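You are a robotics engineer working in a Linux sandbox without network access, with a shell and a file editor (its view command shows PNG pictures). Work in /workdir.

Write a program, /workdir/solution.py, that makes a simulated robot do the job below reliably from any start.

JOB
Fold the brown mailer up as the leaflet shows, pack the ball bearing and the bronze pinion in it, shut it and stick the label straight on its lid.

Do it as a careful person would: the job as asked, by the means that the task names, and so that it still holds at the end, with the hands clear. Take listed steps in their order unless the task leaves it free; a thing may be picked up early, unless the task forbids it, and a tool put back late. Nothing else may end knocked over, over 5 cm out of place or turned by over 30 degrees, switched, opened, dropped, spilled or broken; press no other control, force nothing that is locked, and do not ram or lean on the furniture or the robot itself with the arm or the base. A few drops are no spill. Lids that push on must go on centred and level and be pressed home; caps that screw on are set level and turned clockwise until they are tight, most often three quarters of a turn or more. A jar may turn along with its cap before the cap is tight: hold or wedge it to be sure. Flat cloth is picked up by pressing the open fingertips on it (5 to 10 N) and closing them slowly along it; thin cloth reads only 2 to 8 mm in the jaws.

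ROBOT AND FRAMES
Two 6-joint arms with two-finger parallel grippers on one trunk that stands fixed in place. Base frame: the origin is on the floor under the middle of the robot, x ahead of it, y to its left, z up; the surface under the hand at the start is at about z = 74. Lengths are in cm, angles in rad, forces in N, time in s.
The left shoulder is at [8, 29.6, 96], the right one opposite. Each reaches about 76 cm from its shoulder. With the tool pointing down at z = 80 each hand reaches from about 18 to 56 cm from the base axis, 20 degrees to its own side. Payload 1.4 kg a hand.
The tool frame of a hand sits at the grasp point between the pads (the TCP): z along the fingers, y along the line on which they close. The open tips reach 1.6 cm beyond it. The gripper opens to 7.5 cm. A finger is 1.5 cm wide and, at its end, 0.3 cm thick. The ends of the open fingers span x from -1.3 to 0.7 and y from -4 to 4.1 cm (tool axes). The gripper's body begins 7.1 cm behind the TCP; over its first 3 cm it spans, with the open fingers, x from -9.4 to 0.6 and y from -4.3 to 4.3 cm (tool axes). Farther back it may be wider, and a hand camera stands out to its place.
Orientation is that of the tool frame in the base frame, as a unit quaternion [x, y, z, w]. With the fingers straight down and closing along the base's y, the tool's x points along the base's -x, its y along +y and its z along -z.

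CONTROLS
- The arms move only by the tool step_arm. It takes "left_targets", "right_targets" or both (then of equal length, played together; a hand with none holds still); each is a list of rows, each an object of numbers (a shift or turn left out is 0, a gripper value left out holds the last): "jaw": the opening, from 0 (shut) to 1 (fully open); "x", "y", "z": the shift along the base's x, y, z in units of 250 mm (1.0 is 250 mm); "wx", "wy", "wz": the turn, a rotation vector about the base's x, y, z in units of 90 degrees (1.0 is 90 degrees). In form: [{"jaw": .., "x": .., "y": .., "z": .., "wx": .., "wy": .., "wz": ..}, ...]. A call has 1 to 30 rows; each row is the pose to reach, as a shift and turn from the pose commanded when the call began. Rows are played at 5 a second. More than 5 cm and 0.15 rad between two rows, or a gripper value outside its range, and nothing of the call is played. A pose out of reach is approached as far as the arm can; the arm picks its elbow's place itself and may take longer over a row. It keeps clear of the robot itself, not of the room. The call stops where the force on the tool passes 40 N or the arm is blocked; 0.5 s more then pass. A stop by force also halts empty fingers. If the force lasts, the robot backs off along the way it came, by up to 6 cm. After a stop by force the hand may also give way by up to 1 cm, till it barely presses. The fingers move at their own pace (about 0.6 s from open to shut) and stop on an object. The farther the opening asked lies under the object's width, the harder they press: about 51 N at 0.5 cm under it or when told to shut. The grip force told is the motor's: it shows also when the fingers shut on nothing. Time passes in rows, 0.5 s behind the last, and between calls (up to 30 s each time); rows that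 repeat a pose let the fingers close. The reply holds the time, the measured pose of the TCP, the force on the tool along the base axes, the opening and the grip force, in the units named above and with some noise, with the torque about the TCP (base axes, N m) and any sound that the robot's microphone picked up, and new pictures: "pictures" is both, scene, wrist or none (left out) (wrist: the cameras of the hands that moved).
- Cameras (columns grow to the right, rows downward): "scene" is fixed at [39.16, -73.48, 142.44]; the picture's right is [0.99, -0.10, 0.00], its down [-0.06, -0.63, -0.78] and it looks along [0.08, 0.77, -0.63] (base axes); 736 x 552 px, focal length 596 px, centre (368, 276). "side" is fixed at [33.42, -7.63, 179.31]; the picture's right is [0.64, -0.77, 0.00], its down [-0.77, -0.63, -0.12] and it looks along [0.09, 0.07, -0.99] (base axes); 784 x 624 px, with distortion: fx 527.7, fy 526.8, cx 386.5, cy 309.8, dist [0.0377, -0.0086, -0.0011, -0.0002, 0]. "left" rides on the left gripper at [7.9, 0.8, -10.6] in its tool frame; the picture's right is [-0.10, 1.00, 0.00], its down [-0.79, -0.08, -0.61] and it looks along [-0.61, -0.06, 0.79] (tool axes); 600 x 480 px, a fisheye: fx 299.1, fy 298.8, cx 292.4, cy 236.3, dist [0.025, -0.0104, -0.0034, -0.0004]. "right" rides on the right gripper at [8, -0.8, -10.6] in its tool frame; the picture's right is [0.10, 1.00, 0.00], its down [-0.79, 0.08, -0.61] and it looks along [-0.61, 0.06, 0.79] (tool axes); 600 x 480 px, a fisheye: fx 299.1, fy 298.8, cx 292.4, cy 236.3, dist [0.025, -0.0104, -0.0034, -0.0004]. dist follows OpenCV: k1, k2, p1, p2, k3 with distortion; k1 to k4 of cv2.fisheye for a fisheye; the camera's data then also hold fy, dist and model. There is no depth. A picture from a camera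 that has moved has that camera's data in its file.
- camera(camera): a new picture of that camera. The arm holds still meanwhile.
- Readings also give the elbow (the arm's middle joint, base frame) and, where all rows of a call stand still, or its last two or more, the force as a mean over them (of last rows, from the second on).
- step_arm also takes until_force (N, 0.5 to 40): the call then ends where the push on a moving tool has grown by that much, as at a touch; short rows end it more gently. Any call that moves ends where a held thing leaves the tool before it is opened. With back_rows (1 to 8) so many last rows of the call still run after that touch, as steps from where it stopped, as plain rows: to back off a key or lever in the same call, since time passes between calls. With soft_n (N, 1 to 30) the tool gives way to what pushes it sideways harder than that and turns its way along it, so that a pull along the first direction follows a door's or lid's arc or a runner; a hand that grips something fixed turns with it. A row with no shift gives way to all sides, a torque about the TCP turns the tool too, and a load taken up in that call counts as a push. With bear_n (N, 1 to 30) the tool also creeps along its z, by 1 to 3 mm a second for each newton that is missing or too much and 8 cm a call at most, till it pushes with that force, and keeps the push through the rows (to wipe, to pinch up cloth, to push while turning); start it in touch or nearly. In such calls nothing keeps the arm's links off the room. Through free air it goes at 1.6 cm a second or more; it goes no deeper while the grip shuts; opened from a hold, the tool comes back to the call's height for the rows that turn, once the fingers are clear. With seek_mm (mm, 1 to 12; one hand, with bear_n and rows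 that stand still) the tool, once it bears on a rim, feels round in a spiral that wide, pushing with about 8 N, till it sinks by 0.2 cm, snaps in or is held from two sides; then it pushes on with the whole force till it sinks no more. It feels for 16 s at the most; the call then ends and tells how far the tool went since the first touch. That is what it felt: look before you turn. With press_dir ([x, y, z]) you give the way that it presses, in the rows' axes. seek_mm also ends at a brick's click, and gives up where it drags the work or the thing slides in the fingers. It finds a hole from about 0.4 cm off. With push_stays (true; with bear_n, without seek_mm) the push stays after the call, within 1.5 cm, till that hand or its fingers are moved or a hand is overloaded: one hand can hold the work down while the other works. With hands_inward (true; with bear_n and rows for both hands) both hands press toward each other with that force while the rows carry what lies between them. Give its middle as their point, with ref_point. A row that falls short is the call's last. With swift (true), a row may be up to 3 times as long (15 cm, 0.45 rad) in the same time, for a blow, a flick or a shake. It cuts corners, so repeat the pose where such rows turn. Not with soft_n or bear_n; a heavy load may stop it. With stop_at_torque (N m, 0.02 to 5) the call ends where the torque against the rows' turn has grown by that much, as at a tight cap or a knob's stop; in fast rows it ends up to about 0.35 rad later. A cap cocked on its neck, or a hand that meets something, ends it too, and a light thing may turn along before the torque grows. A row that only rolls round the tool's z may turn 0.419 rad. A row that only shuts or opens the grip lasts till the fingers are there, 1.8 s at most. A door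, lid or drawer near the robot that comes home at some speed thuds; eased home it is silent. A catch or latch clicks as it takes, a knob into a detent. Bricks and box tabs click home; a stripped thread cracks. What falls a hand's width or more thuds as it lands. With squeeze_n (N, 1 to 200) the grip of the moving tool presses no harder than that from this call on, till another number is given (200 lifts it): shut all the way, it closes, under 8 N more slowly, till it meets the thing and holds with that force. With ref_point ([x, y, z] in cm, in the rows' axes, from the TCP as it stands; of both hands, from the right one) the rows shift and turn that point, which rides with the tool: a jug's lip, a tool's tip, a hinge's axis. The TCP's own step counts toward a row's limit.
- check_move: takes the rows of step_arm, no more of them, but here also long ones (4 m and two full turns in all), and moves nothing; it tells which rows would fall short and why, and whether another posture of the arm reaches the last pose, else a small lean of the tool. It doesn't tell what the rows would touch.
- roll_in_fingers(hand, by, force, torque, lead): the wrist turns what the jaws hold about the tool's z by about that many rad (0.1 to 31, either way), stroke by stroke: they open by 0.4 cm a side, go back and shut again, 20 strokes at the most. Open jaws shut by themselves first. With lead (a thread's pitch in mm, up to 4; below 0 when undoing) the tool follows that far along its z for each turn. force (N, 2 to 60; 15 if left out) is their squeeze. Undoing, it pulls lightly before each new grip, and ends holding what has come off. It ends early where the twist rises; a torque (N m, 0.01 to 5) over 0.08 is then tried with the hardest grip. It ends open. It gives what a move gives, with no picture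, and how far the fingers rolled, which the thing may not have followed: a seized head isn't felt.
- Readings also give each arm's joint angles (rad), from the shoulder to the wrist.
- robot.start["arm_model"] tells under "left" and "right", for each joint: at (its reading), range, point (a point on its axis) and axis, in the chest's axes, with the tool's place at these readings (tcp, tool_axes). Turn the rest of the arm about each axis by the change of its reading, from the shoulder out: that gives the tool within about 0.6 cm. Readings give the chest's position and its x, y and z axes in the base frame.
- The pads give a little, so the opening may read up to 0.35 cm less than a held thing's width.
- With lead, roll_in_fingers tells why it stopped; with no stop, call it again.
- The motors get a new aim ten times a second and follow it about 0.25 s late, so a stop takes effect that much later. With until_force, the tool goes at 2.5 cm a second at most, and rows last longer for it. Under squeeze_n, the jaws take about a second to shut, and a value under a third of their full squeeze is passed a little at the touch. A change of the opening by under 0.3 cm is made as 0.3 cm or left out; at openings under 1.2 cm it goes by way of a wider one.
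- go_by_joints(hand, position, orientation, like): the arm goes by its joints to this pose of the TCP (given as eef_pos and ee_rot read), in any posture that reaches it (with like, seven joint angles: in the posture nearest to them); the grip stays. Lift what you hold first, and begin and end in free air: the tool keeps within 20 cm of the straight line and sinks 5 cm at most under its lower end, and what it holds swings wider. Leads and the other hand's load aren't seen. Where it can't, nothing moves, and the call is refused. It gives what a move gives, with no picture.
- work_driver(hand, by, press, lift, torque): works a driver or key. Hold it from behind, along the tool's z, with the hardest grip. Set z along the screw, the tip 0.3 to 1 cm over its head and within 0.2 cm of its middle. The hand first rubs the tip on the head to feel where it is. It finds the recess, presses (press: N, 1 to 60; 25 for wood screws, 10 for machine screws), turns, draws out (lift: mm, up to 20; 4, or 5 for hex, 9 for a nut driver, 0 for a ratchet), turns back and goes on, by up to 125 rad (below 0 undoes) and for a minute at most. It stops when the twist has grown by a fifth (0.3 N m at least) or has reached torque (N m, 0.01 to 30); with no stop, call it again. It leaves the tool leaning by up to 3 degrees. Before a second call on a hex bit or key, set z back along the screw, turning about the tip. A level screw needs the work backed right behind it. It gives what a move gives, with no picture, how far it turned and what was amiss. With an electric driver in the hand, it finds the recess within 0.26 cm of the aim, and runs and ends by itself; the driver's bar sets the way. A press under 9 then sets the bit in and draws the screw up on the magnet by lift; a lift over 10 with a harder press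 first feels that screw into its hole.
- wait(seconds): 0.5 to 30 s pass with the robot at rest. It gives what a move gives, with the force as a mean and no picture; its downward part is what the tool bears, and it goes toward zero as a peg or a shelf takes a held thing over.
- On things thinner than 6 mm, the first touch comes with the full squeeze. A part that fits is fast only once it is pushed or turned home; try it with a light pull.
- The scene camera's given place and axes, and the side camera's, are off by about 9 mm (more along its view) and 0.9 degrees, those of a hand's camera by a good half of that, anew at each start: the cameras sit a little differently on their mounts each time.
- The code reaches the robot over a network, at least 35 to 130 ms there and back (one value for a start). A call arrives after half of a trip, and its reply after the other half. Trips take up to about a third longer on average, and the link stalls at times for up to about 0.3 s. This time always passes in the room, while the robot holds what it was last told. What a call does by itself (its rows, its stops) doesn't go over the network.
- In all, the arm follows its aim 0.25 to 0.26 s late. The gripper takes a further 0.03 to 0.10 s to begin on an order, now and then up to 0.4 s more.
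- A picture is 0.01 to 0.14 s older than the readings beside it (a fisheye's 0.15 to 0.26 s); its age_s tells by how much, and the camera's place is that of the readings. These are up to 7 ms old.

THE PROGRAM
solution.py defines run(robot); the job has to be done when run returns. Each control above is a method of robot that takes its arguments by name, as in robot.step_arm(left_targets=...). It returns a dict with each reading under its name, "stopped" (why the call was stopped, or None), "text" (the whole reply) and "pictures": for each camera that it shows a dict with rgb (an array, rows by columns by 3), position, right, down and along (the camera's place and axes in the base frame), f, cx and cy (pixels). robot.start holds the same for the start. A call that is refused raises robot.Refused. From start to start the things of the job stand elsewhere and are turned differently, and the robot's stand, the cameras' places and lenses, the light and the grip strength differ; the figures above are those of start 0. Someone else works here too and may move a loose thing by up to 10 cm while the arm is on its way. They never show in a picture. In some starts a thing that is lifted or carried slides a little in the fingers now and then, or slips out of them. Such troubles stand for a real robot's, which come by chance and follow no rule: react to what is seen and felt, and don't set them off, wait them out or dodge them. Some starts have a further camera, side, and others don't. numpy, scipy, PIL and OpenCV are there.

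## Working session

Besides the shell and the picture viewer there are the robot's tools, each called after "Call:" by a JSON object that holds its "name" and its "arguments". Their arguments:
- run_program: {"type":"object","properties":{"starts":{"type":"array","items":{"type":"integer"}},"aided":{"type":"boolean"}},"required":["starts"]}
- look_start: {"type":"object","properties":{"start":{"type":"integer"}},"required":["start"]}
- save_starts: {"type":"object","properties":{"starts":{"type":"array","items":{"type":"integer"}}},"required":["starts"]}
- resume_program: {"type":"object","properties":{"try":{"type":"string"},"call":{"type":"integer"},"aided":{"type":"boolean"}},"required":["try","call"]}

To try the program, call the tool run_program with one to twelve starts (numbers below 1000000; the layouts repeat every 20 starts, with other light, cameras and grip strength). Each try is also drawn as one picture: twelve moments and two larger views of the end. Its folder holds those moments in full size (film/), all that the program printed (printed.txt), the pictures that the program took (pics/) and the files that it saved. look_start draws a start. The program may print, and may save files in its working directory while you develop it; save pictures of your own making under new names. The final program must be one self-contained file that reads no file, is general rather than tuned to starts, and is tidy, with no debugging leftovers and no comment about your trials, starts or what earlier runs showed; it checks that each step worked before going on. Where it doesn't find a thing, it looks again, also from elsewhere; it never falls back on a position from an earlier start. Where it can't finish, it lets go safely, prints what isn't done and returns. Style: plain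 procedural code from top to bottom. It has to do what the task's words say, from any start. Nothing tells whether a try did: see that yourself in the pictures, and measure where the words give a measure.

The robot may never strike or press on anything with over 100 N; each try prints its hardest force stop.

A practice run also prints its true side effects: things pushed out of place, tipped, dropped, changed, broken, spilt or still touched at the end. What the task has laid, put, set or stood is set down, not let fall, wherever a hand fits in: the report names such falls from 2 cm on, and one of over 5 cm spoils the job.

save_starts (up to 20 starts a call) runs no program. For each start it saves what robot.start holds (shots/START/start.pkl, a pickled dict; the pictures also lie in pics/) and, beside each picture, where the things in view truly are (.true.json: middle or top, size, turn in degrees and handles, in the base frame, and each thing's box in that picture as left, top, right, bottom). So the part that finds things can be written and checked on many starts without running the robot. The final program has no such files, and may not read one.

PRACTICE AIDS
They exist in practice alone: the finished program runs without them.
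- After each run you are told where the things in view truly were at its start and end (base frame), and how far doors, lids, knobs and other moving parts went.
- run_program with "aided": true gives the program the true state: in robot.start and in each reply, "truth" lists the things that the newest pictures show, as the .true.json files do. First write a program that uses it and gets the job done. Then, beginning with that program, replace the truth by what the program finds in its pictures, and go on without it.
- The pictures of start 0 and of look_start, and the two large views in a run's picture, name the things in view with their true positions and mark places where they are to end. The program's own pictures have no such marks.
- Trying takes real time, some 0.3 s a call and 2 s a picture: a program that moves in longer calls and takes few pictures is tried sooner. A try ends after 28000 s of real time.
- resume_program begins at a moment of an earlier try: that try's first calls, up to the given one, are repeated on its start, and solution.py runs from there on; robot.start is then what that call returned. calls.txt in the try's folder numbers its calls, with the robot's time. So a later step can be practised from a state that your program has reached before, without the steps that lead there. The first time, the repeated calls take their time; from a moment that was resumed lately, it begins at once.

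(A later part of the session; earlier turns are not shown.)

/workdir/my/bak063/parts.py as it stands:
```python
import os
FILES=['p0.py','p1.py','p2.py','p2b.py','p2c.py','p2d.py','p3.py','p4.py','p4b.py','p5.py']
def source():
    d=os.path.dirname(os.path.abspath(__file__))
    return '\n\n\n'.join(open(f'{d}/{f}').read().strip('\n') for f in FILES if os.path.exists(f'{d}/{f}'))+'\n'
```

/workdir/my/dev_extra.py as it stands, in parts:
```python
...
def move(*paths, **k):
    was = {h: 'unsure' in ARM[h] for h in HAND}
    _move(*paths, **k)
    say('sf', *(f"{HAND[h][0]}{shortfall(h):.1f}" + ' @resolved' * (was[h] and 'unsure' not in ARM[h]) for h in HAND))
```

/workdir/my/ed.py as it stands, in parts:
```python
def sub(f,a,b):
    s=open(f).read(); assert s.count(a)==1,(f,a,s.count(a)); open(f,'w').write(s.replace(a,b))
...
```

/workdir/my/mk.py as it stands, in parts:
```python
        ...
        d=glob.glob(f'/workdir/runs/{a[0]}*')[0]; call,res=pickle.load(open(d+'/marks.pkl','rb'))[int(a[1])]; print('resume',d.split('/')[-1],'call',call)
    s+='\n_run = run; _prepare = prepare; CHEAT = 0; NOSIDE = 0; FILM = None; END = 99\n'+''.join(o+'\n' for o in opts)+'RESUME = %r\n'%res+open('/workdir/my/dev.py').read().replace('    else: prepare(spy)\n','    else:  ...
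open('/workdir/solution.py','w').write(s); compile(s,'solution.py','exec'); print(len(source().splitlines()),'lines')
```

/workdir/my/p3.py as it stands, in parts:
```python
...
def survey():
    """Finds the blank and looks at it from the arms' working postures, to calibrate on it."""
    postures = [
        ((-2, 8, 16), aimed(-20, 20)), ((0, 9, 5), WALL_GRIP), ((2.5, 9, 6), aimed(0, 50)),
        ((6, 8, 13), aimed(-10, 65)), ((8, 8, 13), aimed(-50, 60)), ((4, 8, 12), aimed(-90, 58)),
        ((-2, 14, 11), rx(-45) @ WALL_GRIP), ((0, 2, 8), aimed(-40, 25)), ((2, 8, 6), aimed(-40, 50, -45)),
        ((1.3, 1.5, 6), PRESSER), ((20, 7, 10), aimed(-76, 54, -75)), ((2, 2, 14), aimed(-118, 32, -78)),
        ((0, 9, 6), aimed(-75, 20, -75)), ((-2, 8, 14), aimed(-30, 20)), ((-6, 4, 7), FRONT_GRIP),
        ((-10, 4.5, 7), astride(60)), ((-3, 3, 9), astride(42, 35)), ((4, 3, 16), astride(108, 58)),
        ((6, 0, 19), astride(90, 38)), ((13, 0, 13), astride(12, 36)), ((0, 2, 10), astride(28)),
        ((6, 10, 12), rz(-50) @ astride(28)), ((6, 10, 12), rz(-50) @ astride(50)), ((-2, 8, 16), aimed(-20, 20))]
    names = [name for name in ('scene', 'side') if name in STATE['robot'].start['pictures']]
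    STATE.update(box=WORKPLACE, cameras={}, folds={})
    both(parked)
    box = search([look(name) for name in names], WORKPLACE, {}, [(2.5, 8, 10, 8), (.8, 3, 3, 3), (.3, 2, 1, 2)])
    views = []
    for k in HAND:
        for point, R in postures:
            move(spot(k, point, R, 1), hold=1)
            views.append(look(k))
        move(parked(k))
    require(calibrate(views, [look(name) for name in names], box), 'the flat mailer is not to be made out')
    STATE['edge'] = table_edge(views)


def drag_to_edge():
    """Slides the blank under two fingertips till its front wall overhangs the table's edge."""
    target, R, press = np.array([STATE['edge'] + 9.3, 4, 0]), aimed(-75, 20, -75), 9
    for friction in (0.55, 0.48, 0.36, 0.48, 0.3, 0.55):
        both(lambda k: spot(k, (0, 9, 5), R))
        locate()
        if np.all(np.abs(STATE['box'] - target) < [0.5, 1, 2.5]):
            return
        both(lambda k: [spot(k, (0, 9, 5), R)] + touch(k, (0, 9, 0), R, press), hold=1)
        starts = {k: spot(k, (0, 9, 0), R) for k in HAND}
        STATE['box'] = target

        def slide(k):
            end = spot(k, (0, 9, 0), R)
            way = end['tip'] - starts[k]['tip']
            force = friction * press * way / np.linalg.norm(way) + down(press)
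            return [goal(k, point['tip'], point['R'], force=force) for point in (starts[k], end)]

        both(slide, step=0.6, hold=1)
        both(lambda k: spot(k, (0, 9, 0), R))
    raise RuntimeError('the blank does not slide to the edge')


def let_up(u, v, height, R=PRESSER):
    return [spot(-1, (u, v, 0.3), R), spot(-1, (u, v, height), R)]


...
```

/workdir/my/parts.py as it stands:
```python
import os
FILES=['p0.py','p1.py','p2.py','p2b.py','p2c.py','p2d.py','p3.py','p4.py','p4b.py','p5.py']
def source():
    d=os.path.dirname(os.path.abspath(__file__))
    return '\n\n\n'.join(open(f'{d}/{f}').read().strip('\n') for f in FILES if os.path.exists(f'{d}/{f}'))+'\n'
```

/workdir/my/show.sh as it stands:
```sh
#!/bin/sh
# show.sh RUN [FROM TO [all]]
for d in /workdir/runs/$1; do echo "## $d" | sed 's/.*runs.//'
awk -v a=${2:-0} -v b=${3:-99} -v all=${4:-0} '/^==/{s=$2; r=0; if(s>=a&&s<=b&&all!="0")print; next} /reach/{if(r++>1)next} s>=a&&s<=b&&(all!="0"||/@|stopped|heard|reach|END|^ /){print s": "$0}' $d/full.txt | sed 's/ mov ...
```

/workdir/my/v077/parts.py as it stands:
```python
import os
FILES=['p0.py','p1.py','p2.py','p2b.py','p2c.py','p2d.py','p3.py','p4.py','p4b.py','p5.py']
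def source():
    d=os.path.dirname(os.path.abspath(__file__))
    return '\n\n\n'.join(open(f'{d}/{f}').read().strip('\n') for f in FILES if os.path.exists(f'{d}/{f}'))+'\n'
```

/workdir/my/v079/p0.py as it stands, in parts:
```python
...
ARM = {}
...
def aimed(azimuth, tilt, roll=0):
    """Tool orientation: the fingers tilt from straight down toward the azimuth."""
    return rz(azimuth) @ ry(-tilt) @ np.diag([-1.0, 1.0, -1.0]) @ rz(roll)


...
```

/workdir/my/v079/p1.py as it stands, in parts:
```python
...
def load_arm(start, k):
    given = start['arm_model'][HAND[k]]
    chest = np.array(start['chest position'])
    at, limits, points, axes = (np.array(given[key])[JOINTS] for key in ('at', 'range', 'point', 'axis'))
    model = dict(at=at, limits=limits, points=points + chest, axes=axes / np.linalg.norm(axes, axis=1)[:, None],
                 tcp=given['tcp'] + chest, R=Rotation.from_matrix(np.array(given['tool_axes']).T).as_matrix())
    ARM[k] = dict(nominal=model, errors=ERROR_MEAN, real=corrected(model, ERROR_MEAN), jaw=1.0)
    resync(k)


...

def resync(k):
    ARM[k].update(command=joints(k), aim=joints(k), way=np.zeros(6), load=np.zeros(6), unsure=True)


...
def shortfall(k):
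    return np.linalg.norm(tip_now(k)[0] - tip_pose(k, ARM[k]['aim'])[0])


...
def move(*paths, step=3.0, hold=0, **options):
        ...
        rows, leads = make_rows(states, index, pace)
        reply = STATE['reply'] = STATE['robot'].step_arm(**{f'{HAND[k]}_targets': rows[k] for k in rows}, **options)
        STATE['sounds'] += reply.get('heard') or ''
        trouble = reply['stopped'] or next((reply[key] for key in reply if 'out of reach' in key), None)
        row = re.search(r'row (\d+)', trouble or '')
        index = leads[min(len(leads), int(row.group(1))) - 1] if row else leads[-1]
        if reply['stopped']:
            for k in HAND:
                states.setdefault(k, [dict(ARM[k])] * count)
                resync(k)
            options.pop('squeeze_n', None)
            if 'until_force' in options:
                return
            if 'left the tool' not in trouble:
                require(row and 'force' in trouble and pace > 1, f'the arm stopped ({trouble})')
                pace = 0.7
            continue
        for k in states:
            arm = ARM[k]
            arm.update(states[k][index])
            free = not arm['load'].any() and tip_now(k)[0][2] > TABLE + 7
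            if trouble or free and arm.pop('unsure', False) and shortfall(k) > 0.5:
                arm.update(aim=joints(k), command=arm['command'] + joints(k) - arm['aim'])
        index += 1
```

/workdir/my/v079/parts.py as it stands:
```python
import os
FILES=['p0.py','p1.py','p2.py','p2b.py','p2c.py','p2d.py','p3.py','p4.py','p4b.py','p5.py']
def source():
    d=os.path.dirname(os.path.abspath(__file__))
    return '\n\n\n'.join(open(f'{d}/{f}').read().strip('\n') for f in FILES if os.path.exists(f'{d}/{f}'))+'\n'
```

```bash
cd /workdir/my && sh show.sh '079_start5109' 10 11 all | grep -v ': sf' | cut -c1-140 | head -60; for d in ../runs/079_*; do grep -E 'seen [lr]w' $d/full.txt | awk '{printf "%s/%s ", $3,$7}'; awk '/^== 13/{p=1} /^== 14/{p=0} p&&/box/' $d/full.txt | sed 's/.*moved//; s/ n.*//'; done
```

```text
079_start5109
== 10 pack the ball bearing @ 302
10: 303 l F[-2 2 -1] w7.5 g0
10: @304 ball b None s0.08 true [45.3 34.7 76. ]
10: 305 l F[-4 0 -1] w7.5 g0
10: @306 ball b [45.1 34.6 76. ] s0.95 true [45.3 34.7 76. ]
10: @310 box [40.8 3.4 -0.4] n547 ERR [-0. 0. 0.6] [40.8 3.4 -1. ] t0 | 
10: 311 l F[1 0 0] w7.5 g0
10: @312 ball b [45. 34.4 76. ] s0.91 true [45.3 34.7 76. ]
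10: 313 l F[0 1 2] w7.5 g0
10: 314 l F[-1 1 1] w5.1 g57
10: 315 l F[ 0 1 -3] w5.1 g57
10: 316 l F[ 3 1 -3] w5.1 g57
10: 317 l F[ 0 0 -3] w5.1 g57
10: 318 l F[ 0 1 -1] w5.1 g57
10: 319 l F[-2 0 5] w5.1 g57
10: 320 l F[-2 1 2] w5.8 g0
10: 321 l F[1 0 0] w5.8 g0
10: 322 l F[ 0 1 -2] w7.5 g0
10: 323 l F[-3 2 -1] w7.5 g0
10: @324 ball b [42.1 5.7 76. ] s0.88 true [42.9 6. 75.1]
10: @328 box [40.9 3.2 -0.3] n421 ERR [-0. -0. 0.7] [40.9 3.3 -1. ] t0 | 
== 11 pack the bronze pinion @ 328
11: 329 l F[-2 3 0] w7.5 g0
11: @330 bronze None s0.15 true [55. 37.4 76. ]
11: 331 l F[-3 0 -2] w7.5 g0
11: @332 bronze [54.8 37.5 76. ] s0.87 true [55. 37.4 76. ]
11: @336 box [40.9 3.3 -0.4] n538 ERR [-0. 0. 0.7] [40.9 3.3 -1. ] t0 | 
11: 337 l F[ 1 -1 2] w7.5 g0
11: @338 bronze [54.8 37.4 76. ] s0.87 true [55. 37.4 76. ]
11: 339 l F[0 0 1] w7.5 g0
11: 340 l F[1 2 3] w5.42 g57
11: 341 l F[ 0 0 -4] w5.42 g57
11: 342 l F[0 0 0] w0.0 g42 stopped: stopped in row 5 (left hand): the held thing left the tool; the commanded pose is now the measured one
11: 343 l F[ 2 0 -1] w0.0 g42 r F[2 2 0] w7.5 g0
11: 344 l F[ 0 0 -2] w7.5 g0
11: 345 l F[-2 3 -1] w7.5 g0
11: @346 bronze None s0.12 true [51.4 33.6 76. ]
11: 347 l F[-3 -2 -1] w7.5 g0
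11: @348 bronze [51.2 33.5 76. ] s0.80 true [51.4 33.6 76. ]
11: @352 box [40.9 3.3 -0.4] n527 ERR [-0. 0. 0.7] [40.9 3.3 -1. ] t0 | 
11: 353 l F[1 0 1] w7.5 g0
11: @354 bronze [51.2 33.8 76. ] s0.91 true [51.4 33.6 76. ]
11: 355 l F[0 0 1] w7.5 g0
11: 356 l F[-2 -1 4] w5.41 g57
11: 357 l F[ 1 -1 -4] w5.41 g57
11: 358 l F[ 4 -1 -3] w5.41 g57
11: 359 l F[ 1 2 -5] w5.41 g57
11: 360 l F[-2 3 -3] w5.41 g57
11: 361 l F[0 0 7] w5.42 g57
11: 362 l F[-2 0 1] w6.1 g0
11: 363 l F[ 1 0 -1] w6.12 g0
11: 364 l F[-1 0 -1] w7.5 g0
11: 365 l F[-2 1 0] w7.5 g0
11: @366 bronze [38.3 1.5 76. ] s0.72 true [38.9 1.6 75.1]
11: @370 box [40.9 3.2 -0.3] n420 ERR [-0. -0.1 0.7] [40.9 3.3 -1. ] t0 | 
55/53 64/55 95/92 98/93  [ 0.2 -0.1 -0.2]
55/54 58/55 95/92 83/92  [ 0.2 -0.   0.9]
64/54 58/54 89/92 98/92  [ 0.1 -0.   0. ]
61/52 55/57 92/92 95/92  [ 0.2  0.1 -0.9]
61/54 55/55 92/92 98/93  [ 0.3  0.1 -0.5]
55/53 61/56 92/93 95/93  [ 0.  -0.   0.4]
58/54 58/56 95/92 95/93  [ 0.1 -0.   0.7]
```

```bash
cd /workdir/my && sh show.sh '077_start36' 1 1 all | cut -c1-140 | head -36; python3 t42.py 077_start36 1 1
```

```text
077_start36
== 1 crease the back wall @ 103
1: 104 l F[-3 2 0] w0.0 g43 r F[-3 -1 0] w0.0 g46
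1: sf l0.3 r0.3
1: @108 box [42.2 3.3 -3.7] n671 ERR [-0. -0. 0.] [42.2 3.3 -3.7] t0 | 
1: 109 l F[ 0 0 11] w0.0 g43 r F[ 0 0 10] w0.0 g46
1: sf l0.2 r0.2
1: 110 l F[-1 0 0] w0.0 g0 r F[-2 1 1] w0.0 g46 stopped: stopped in row 8 (left hand): the force on the tool passed its limit at 40 N (the r
1: 111 l F[ 7 -1 8] w0.0 g0 r F[ 6 -2 9] w0.0 g46
1: sf l0.7 r1.0
1: 112 l F[0 0 2] w0.0 g0 r F[ 0 -1 3] w0.0 g46
1: sf l0.3 r0.7
1: 113 l F[ 2 1 -2] w0.0 g0 r F[ 0 -1 -3] w0.0 g46
1: sf l0.2 r0.3
1: @117 box [39.9 4.7 -0.3] n212 ERR [0.1 0.1 0.4] [39.8 4.7 -0.7] t9 | 
1: 118 l F[ 0 0 10] w0.03 g1 r F[-1 0 12] w0.0 g46
1: sf l0.4 r0.2
1: 119 l F[ 5 2 11] w0.0 g0 r F[6 1 9] w0.0 g46
1: sf l1.2 r1.2
1: 120 l F[1 0 2] w0.0 g0 r F[-1 -3 2] w0.0 g46
1: sf l0.8 r0.8
1: 121 l F[-1 1 -2] w0.0 g0 r F[ 1 0 -2] w0.0 g46
1: sf l0.3 r0.2
1: @125 box [39. 4.8 -0.8] n486 ERR [-0.1 0. -0. ] [39.1 4.8 -0.7] t0 | 
1: 126 l F[-1 0 12] w0.0 g0 r F[-1 0 12] w0.0 g46
1: sf l0.5 r0.3
1: 127 l F[ 5 3 11] w0.0 g0 r F[5 0 9] w0.0 g46
1: sf l1.0 r1.3
1: 128 l F[1 0 1] w0.0 g0 r F[-1 -2 3] w0.0 g46
1: sf l0.8 r0.9
1: 129 l F[ 0 0 -2] w0.0 g0 r F[ 1 0 -2] w0.0 g46
1: sf l0.2 r0.4
1: @133 box [36.6 3.9 -0.5] n529 ERR [-0.1 0. 0.2] [36.7 3.9 -0.7] t0 | 
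1: 134 l F[ 1 -2 0] w7.5 g0 r F[0 0 1] w0.0 g47
1: sf l0.2 @resolved r0.4
1: 135 r F[-1 -1 28] w0.0 g46
```

View /workdir/my/a.png

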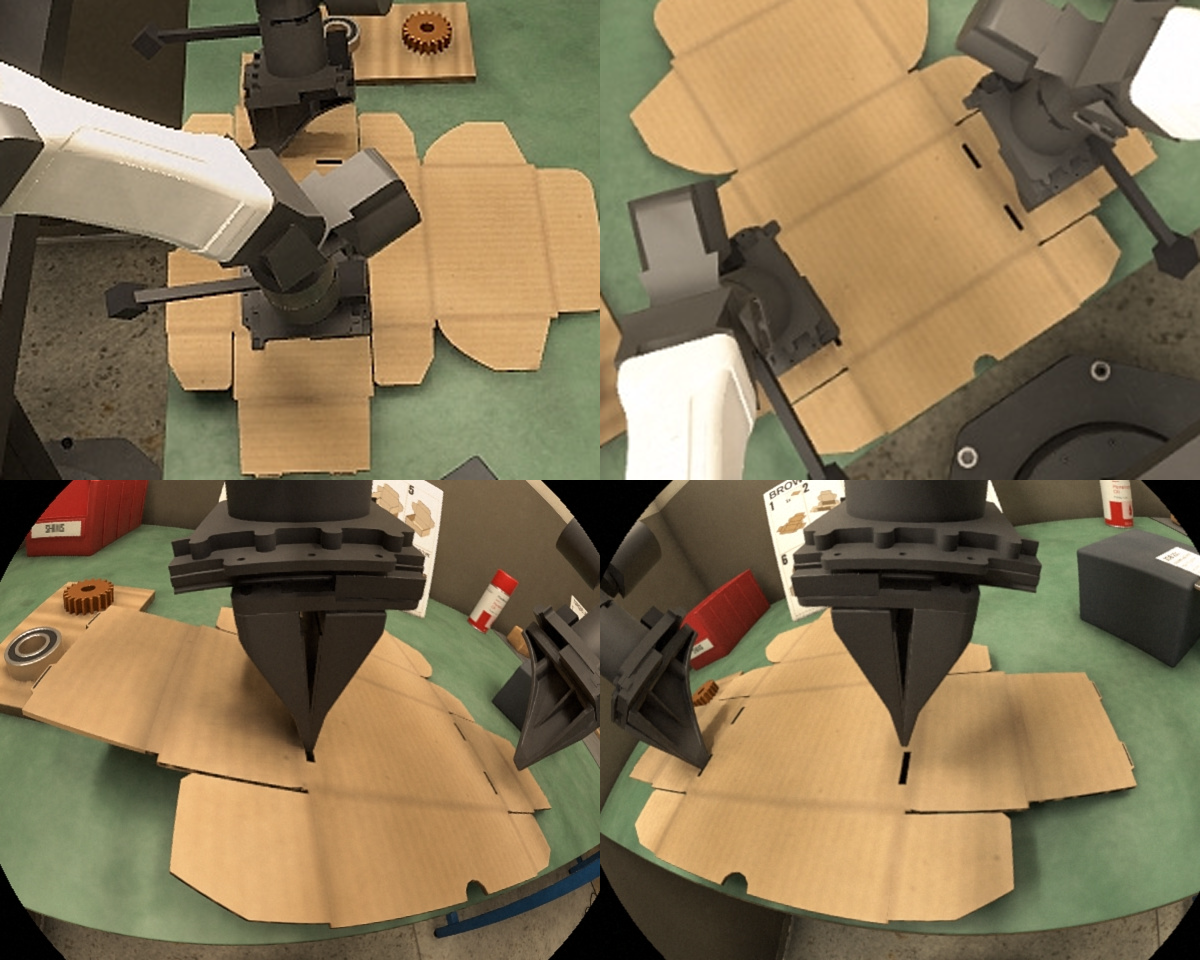

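```bash
cd /workdir/my && cat > e5.py <<'EOF'
from ed import *
s=open('p3.py').read(); i=s.index('def drag_to_edge'); j=s.index('def let_up')
open('p3.py','w').write(s[:i]+s[i:j].replace('(0, 9, ','(0, 11, ')+s[j:])
sub('p3.py',"((0, 9, 6), aimed(-75, 20, -75))","((0, 11, 6), aimed(-75, 20, -75))")
sub('p1.py',"def resync(k):","def resync(k, unsure):")
sub('p1.py',"unsure=True)","unsure=unsure)")
sub('p1.py',"jaw=1.0)\n    resync(k)","jaw=1.0)\n    resync(k, unsure=False)")
sub('p1.py',"                resync(k)","                resync(k, unsure=True)")
sub('p1.py','''            if trouble or free and arm.pop('unsure', False) and shortfall(k) > 0.5:
''','''            if free and shortfall(k) < 0.45:
                arm['unsure'] = False
            if trouble or free and arm['unsure']:
''')
sub('p1.py',"                states.setdefault(k, [dict(ARM[k])] * count)\n","                states.setdefault(k, [{key: ARM[k][key] for key in ('aim', 'way', 'command', 'load', 'jaw')}] * count)\n")
sub('dev_extra.py',"'unsure' in ARM[h]","ARM[h]['unsure']")
sub('dev_extra.py',"'unsure' not in ARM[h]","not ARM[h]['unsure']")
EOF
python3 e5.py; sh dryall.sh "usecal(7)" | head -20; python3 mk.py NOSIDE=2 'FILM=(6,6)'
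```

```text
0: 3 fold the back wall right platform 2.1 73 cam
1: 3 fold the back wall right platform 2.1 73 cam
1: 16 peel the label right feeder 1.0 235 fp row 4 [ 40.7 -33.7  83.2] [ 48.7 -33.3  77.7]
3: 3 fold the back wall right platform 2.1 73 cam
2: 3 fold the back wall right platform 2.1 73 cam
4: 3 fold the back wall right platform 2.1 73 cam
5: 3 fold the back wall right platform 2.1 73 cam
7: 3 fold the back wall right platform 2.1 73 cam
7: 17 stick the label on arms 1.5 238 fm fm {'left': 1.0, 'right': 0.3}
6: 3 fold the back wall right platform 2.1 73 cam
8: 3 fold the back wall right platform 2.1 73 cam
9: 3 fold the back wall right platform 2.1 73 cam
10: 3 fold the back wall right platform 2.1 73 cam
11: 3 fold the back wall right platform 2.1 73 cam
12: 3 fold the back wall right platform 2.1 73 cam
13: 3 fold the back wall right platform 2.1 73 cam
13: 8 raise the right wall right feeder 1.2 150 plate row 8 [ 35.3 -15.9  76.6] [ 47.8 -33.   77.7]
14: 3 fold the back wall right platform 2.1 73 cam
15: 3 fold the back wall right platform 2.1 73 cam
15: 16 peel the label right feeder 1.0 235 fp row 4 [ 45.  -32.4  83.1] [ 52.9 -31.8  77.7]
1405 lines
```

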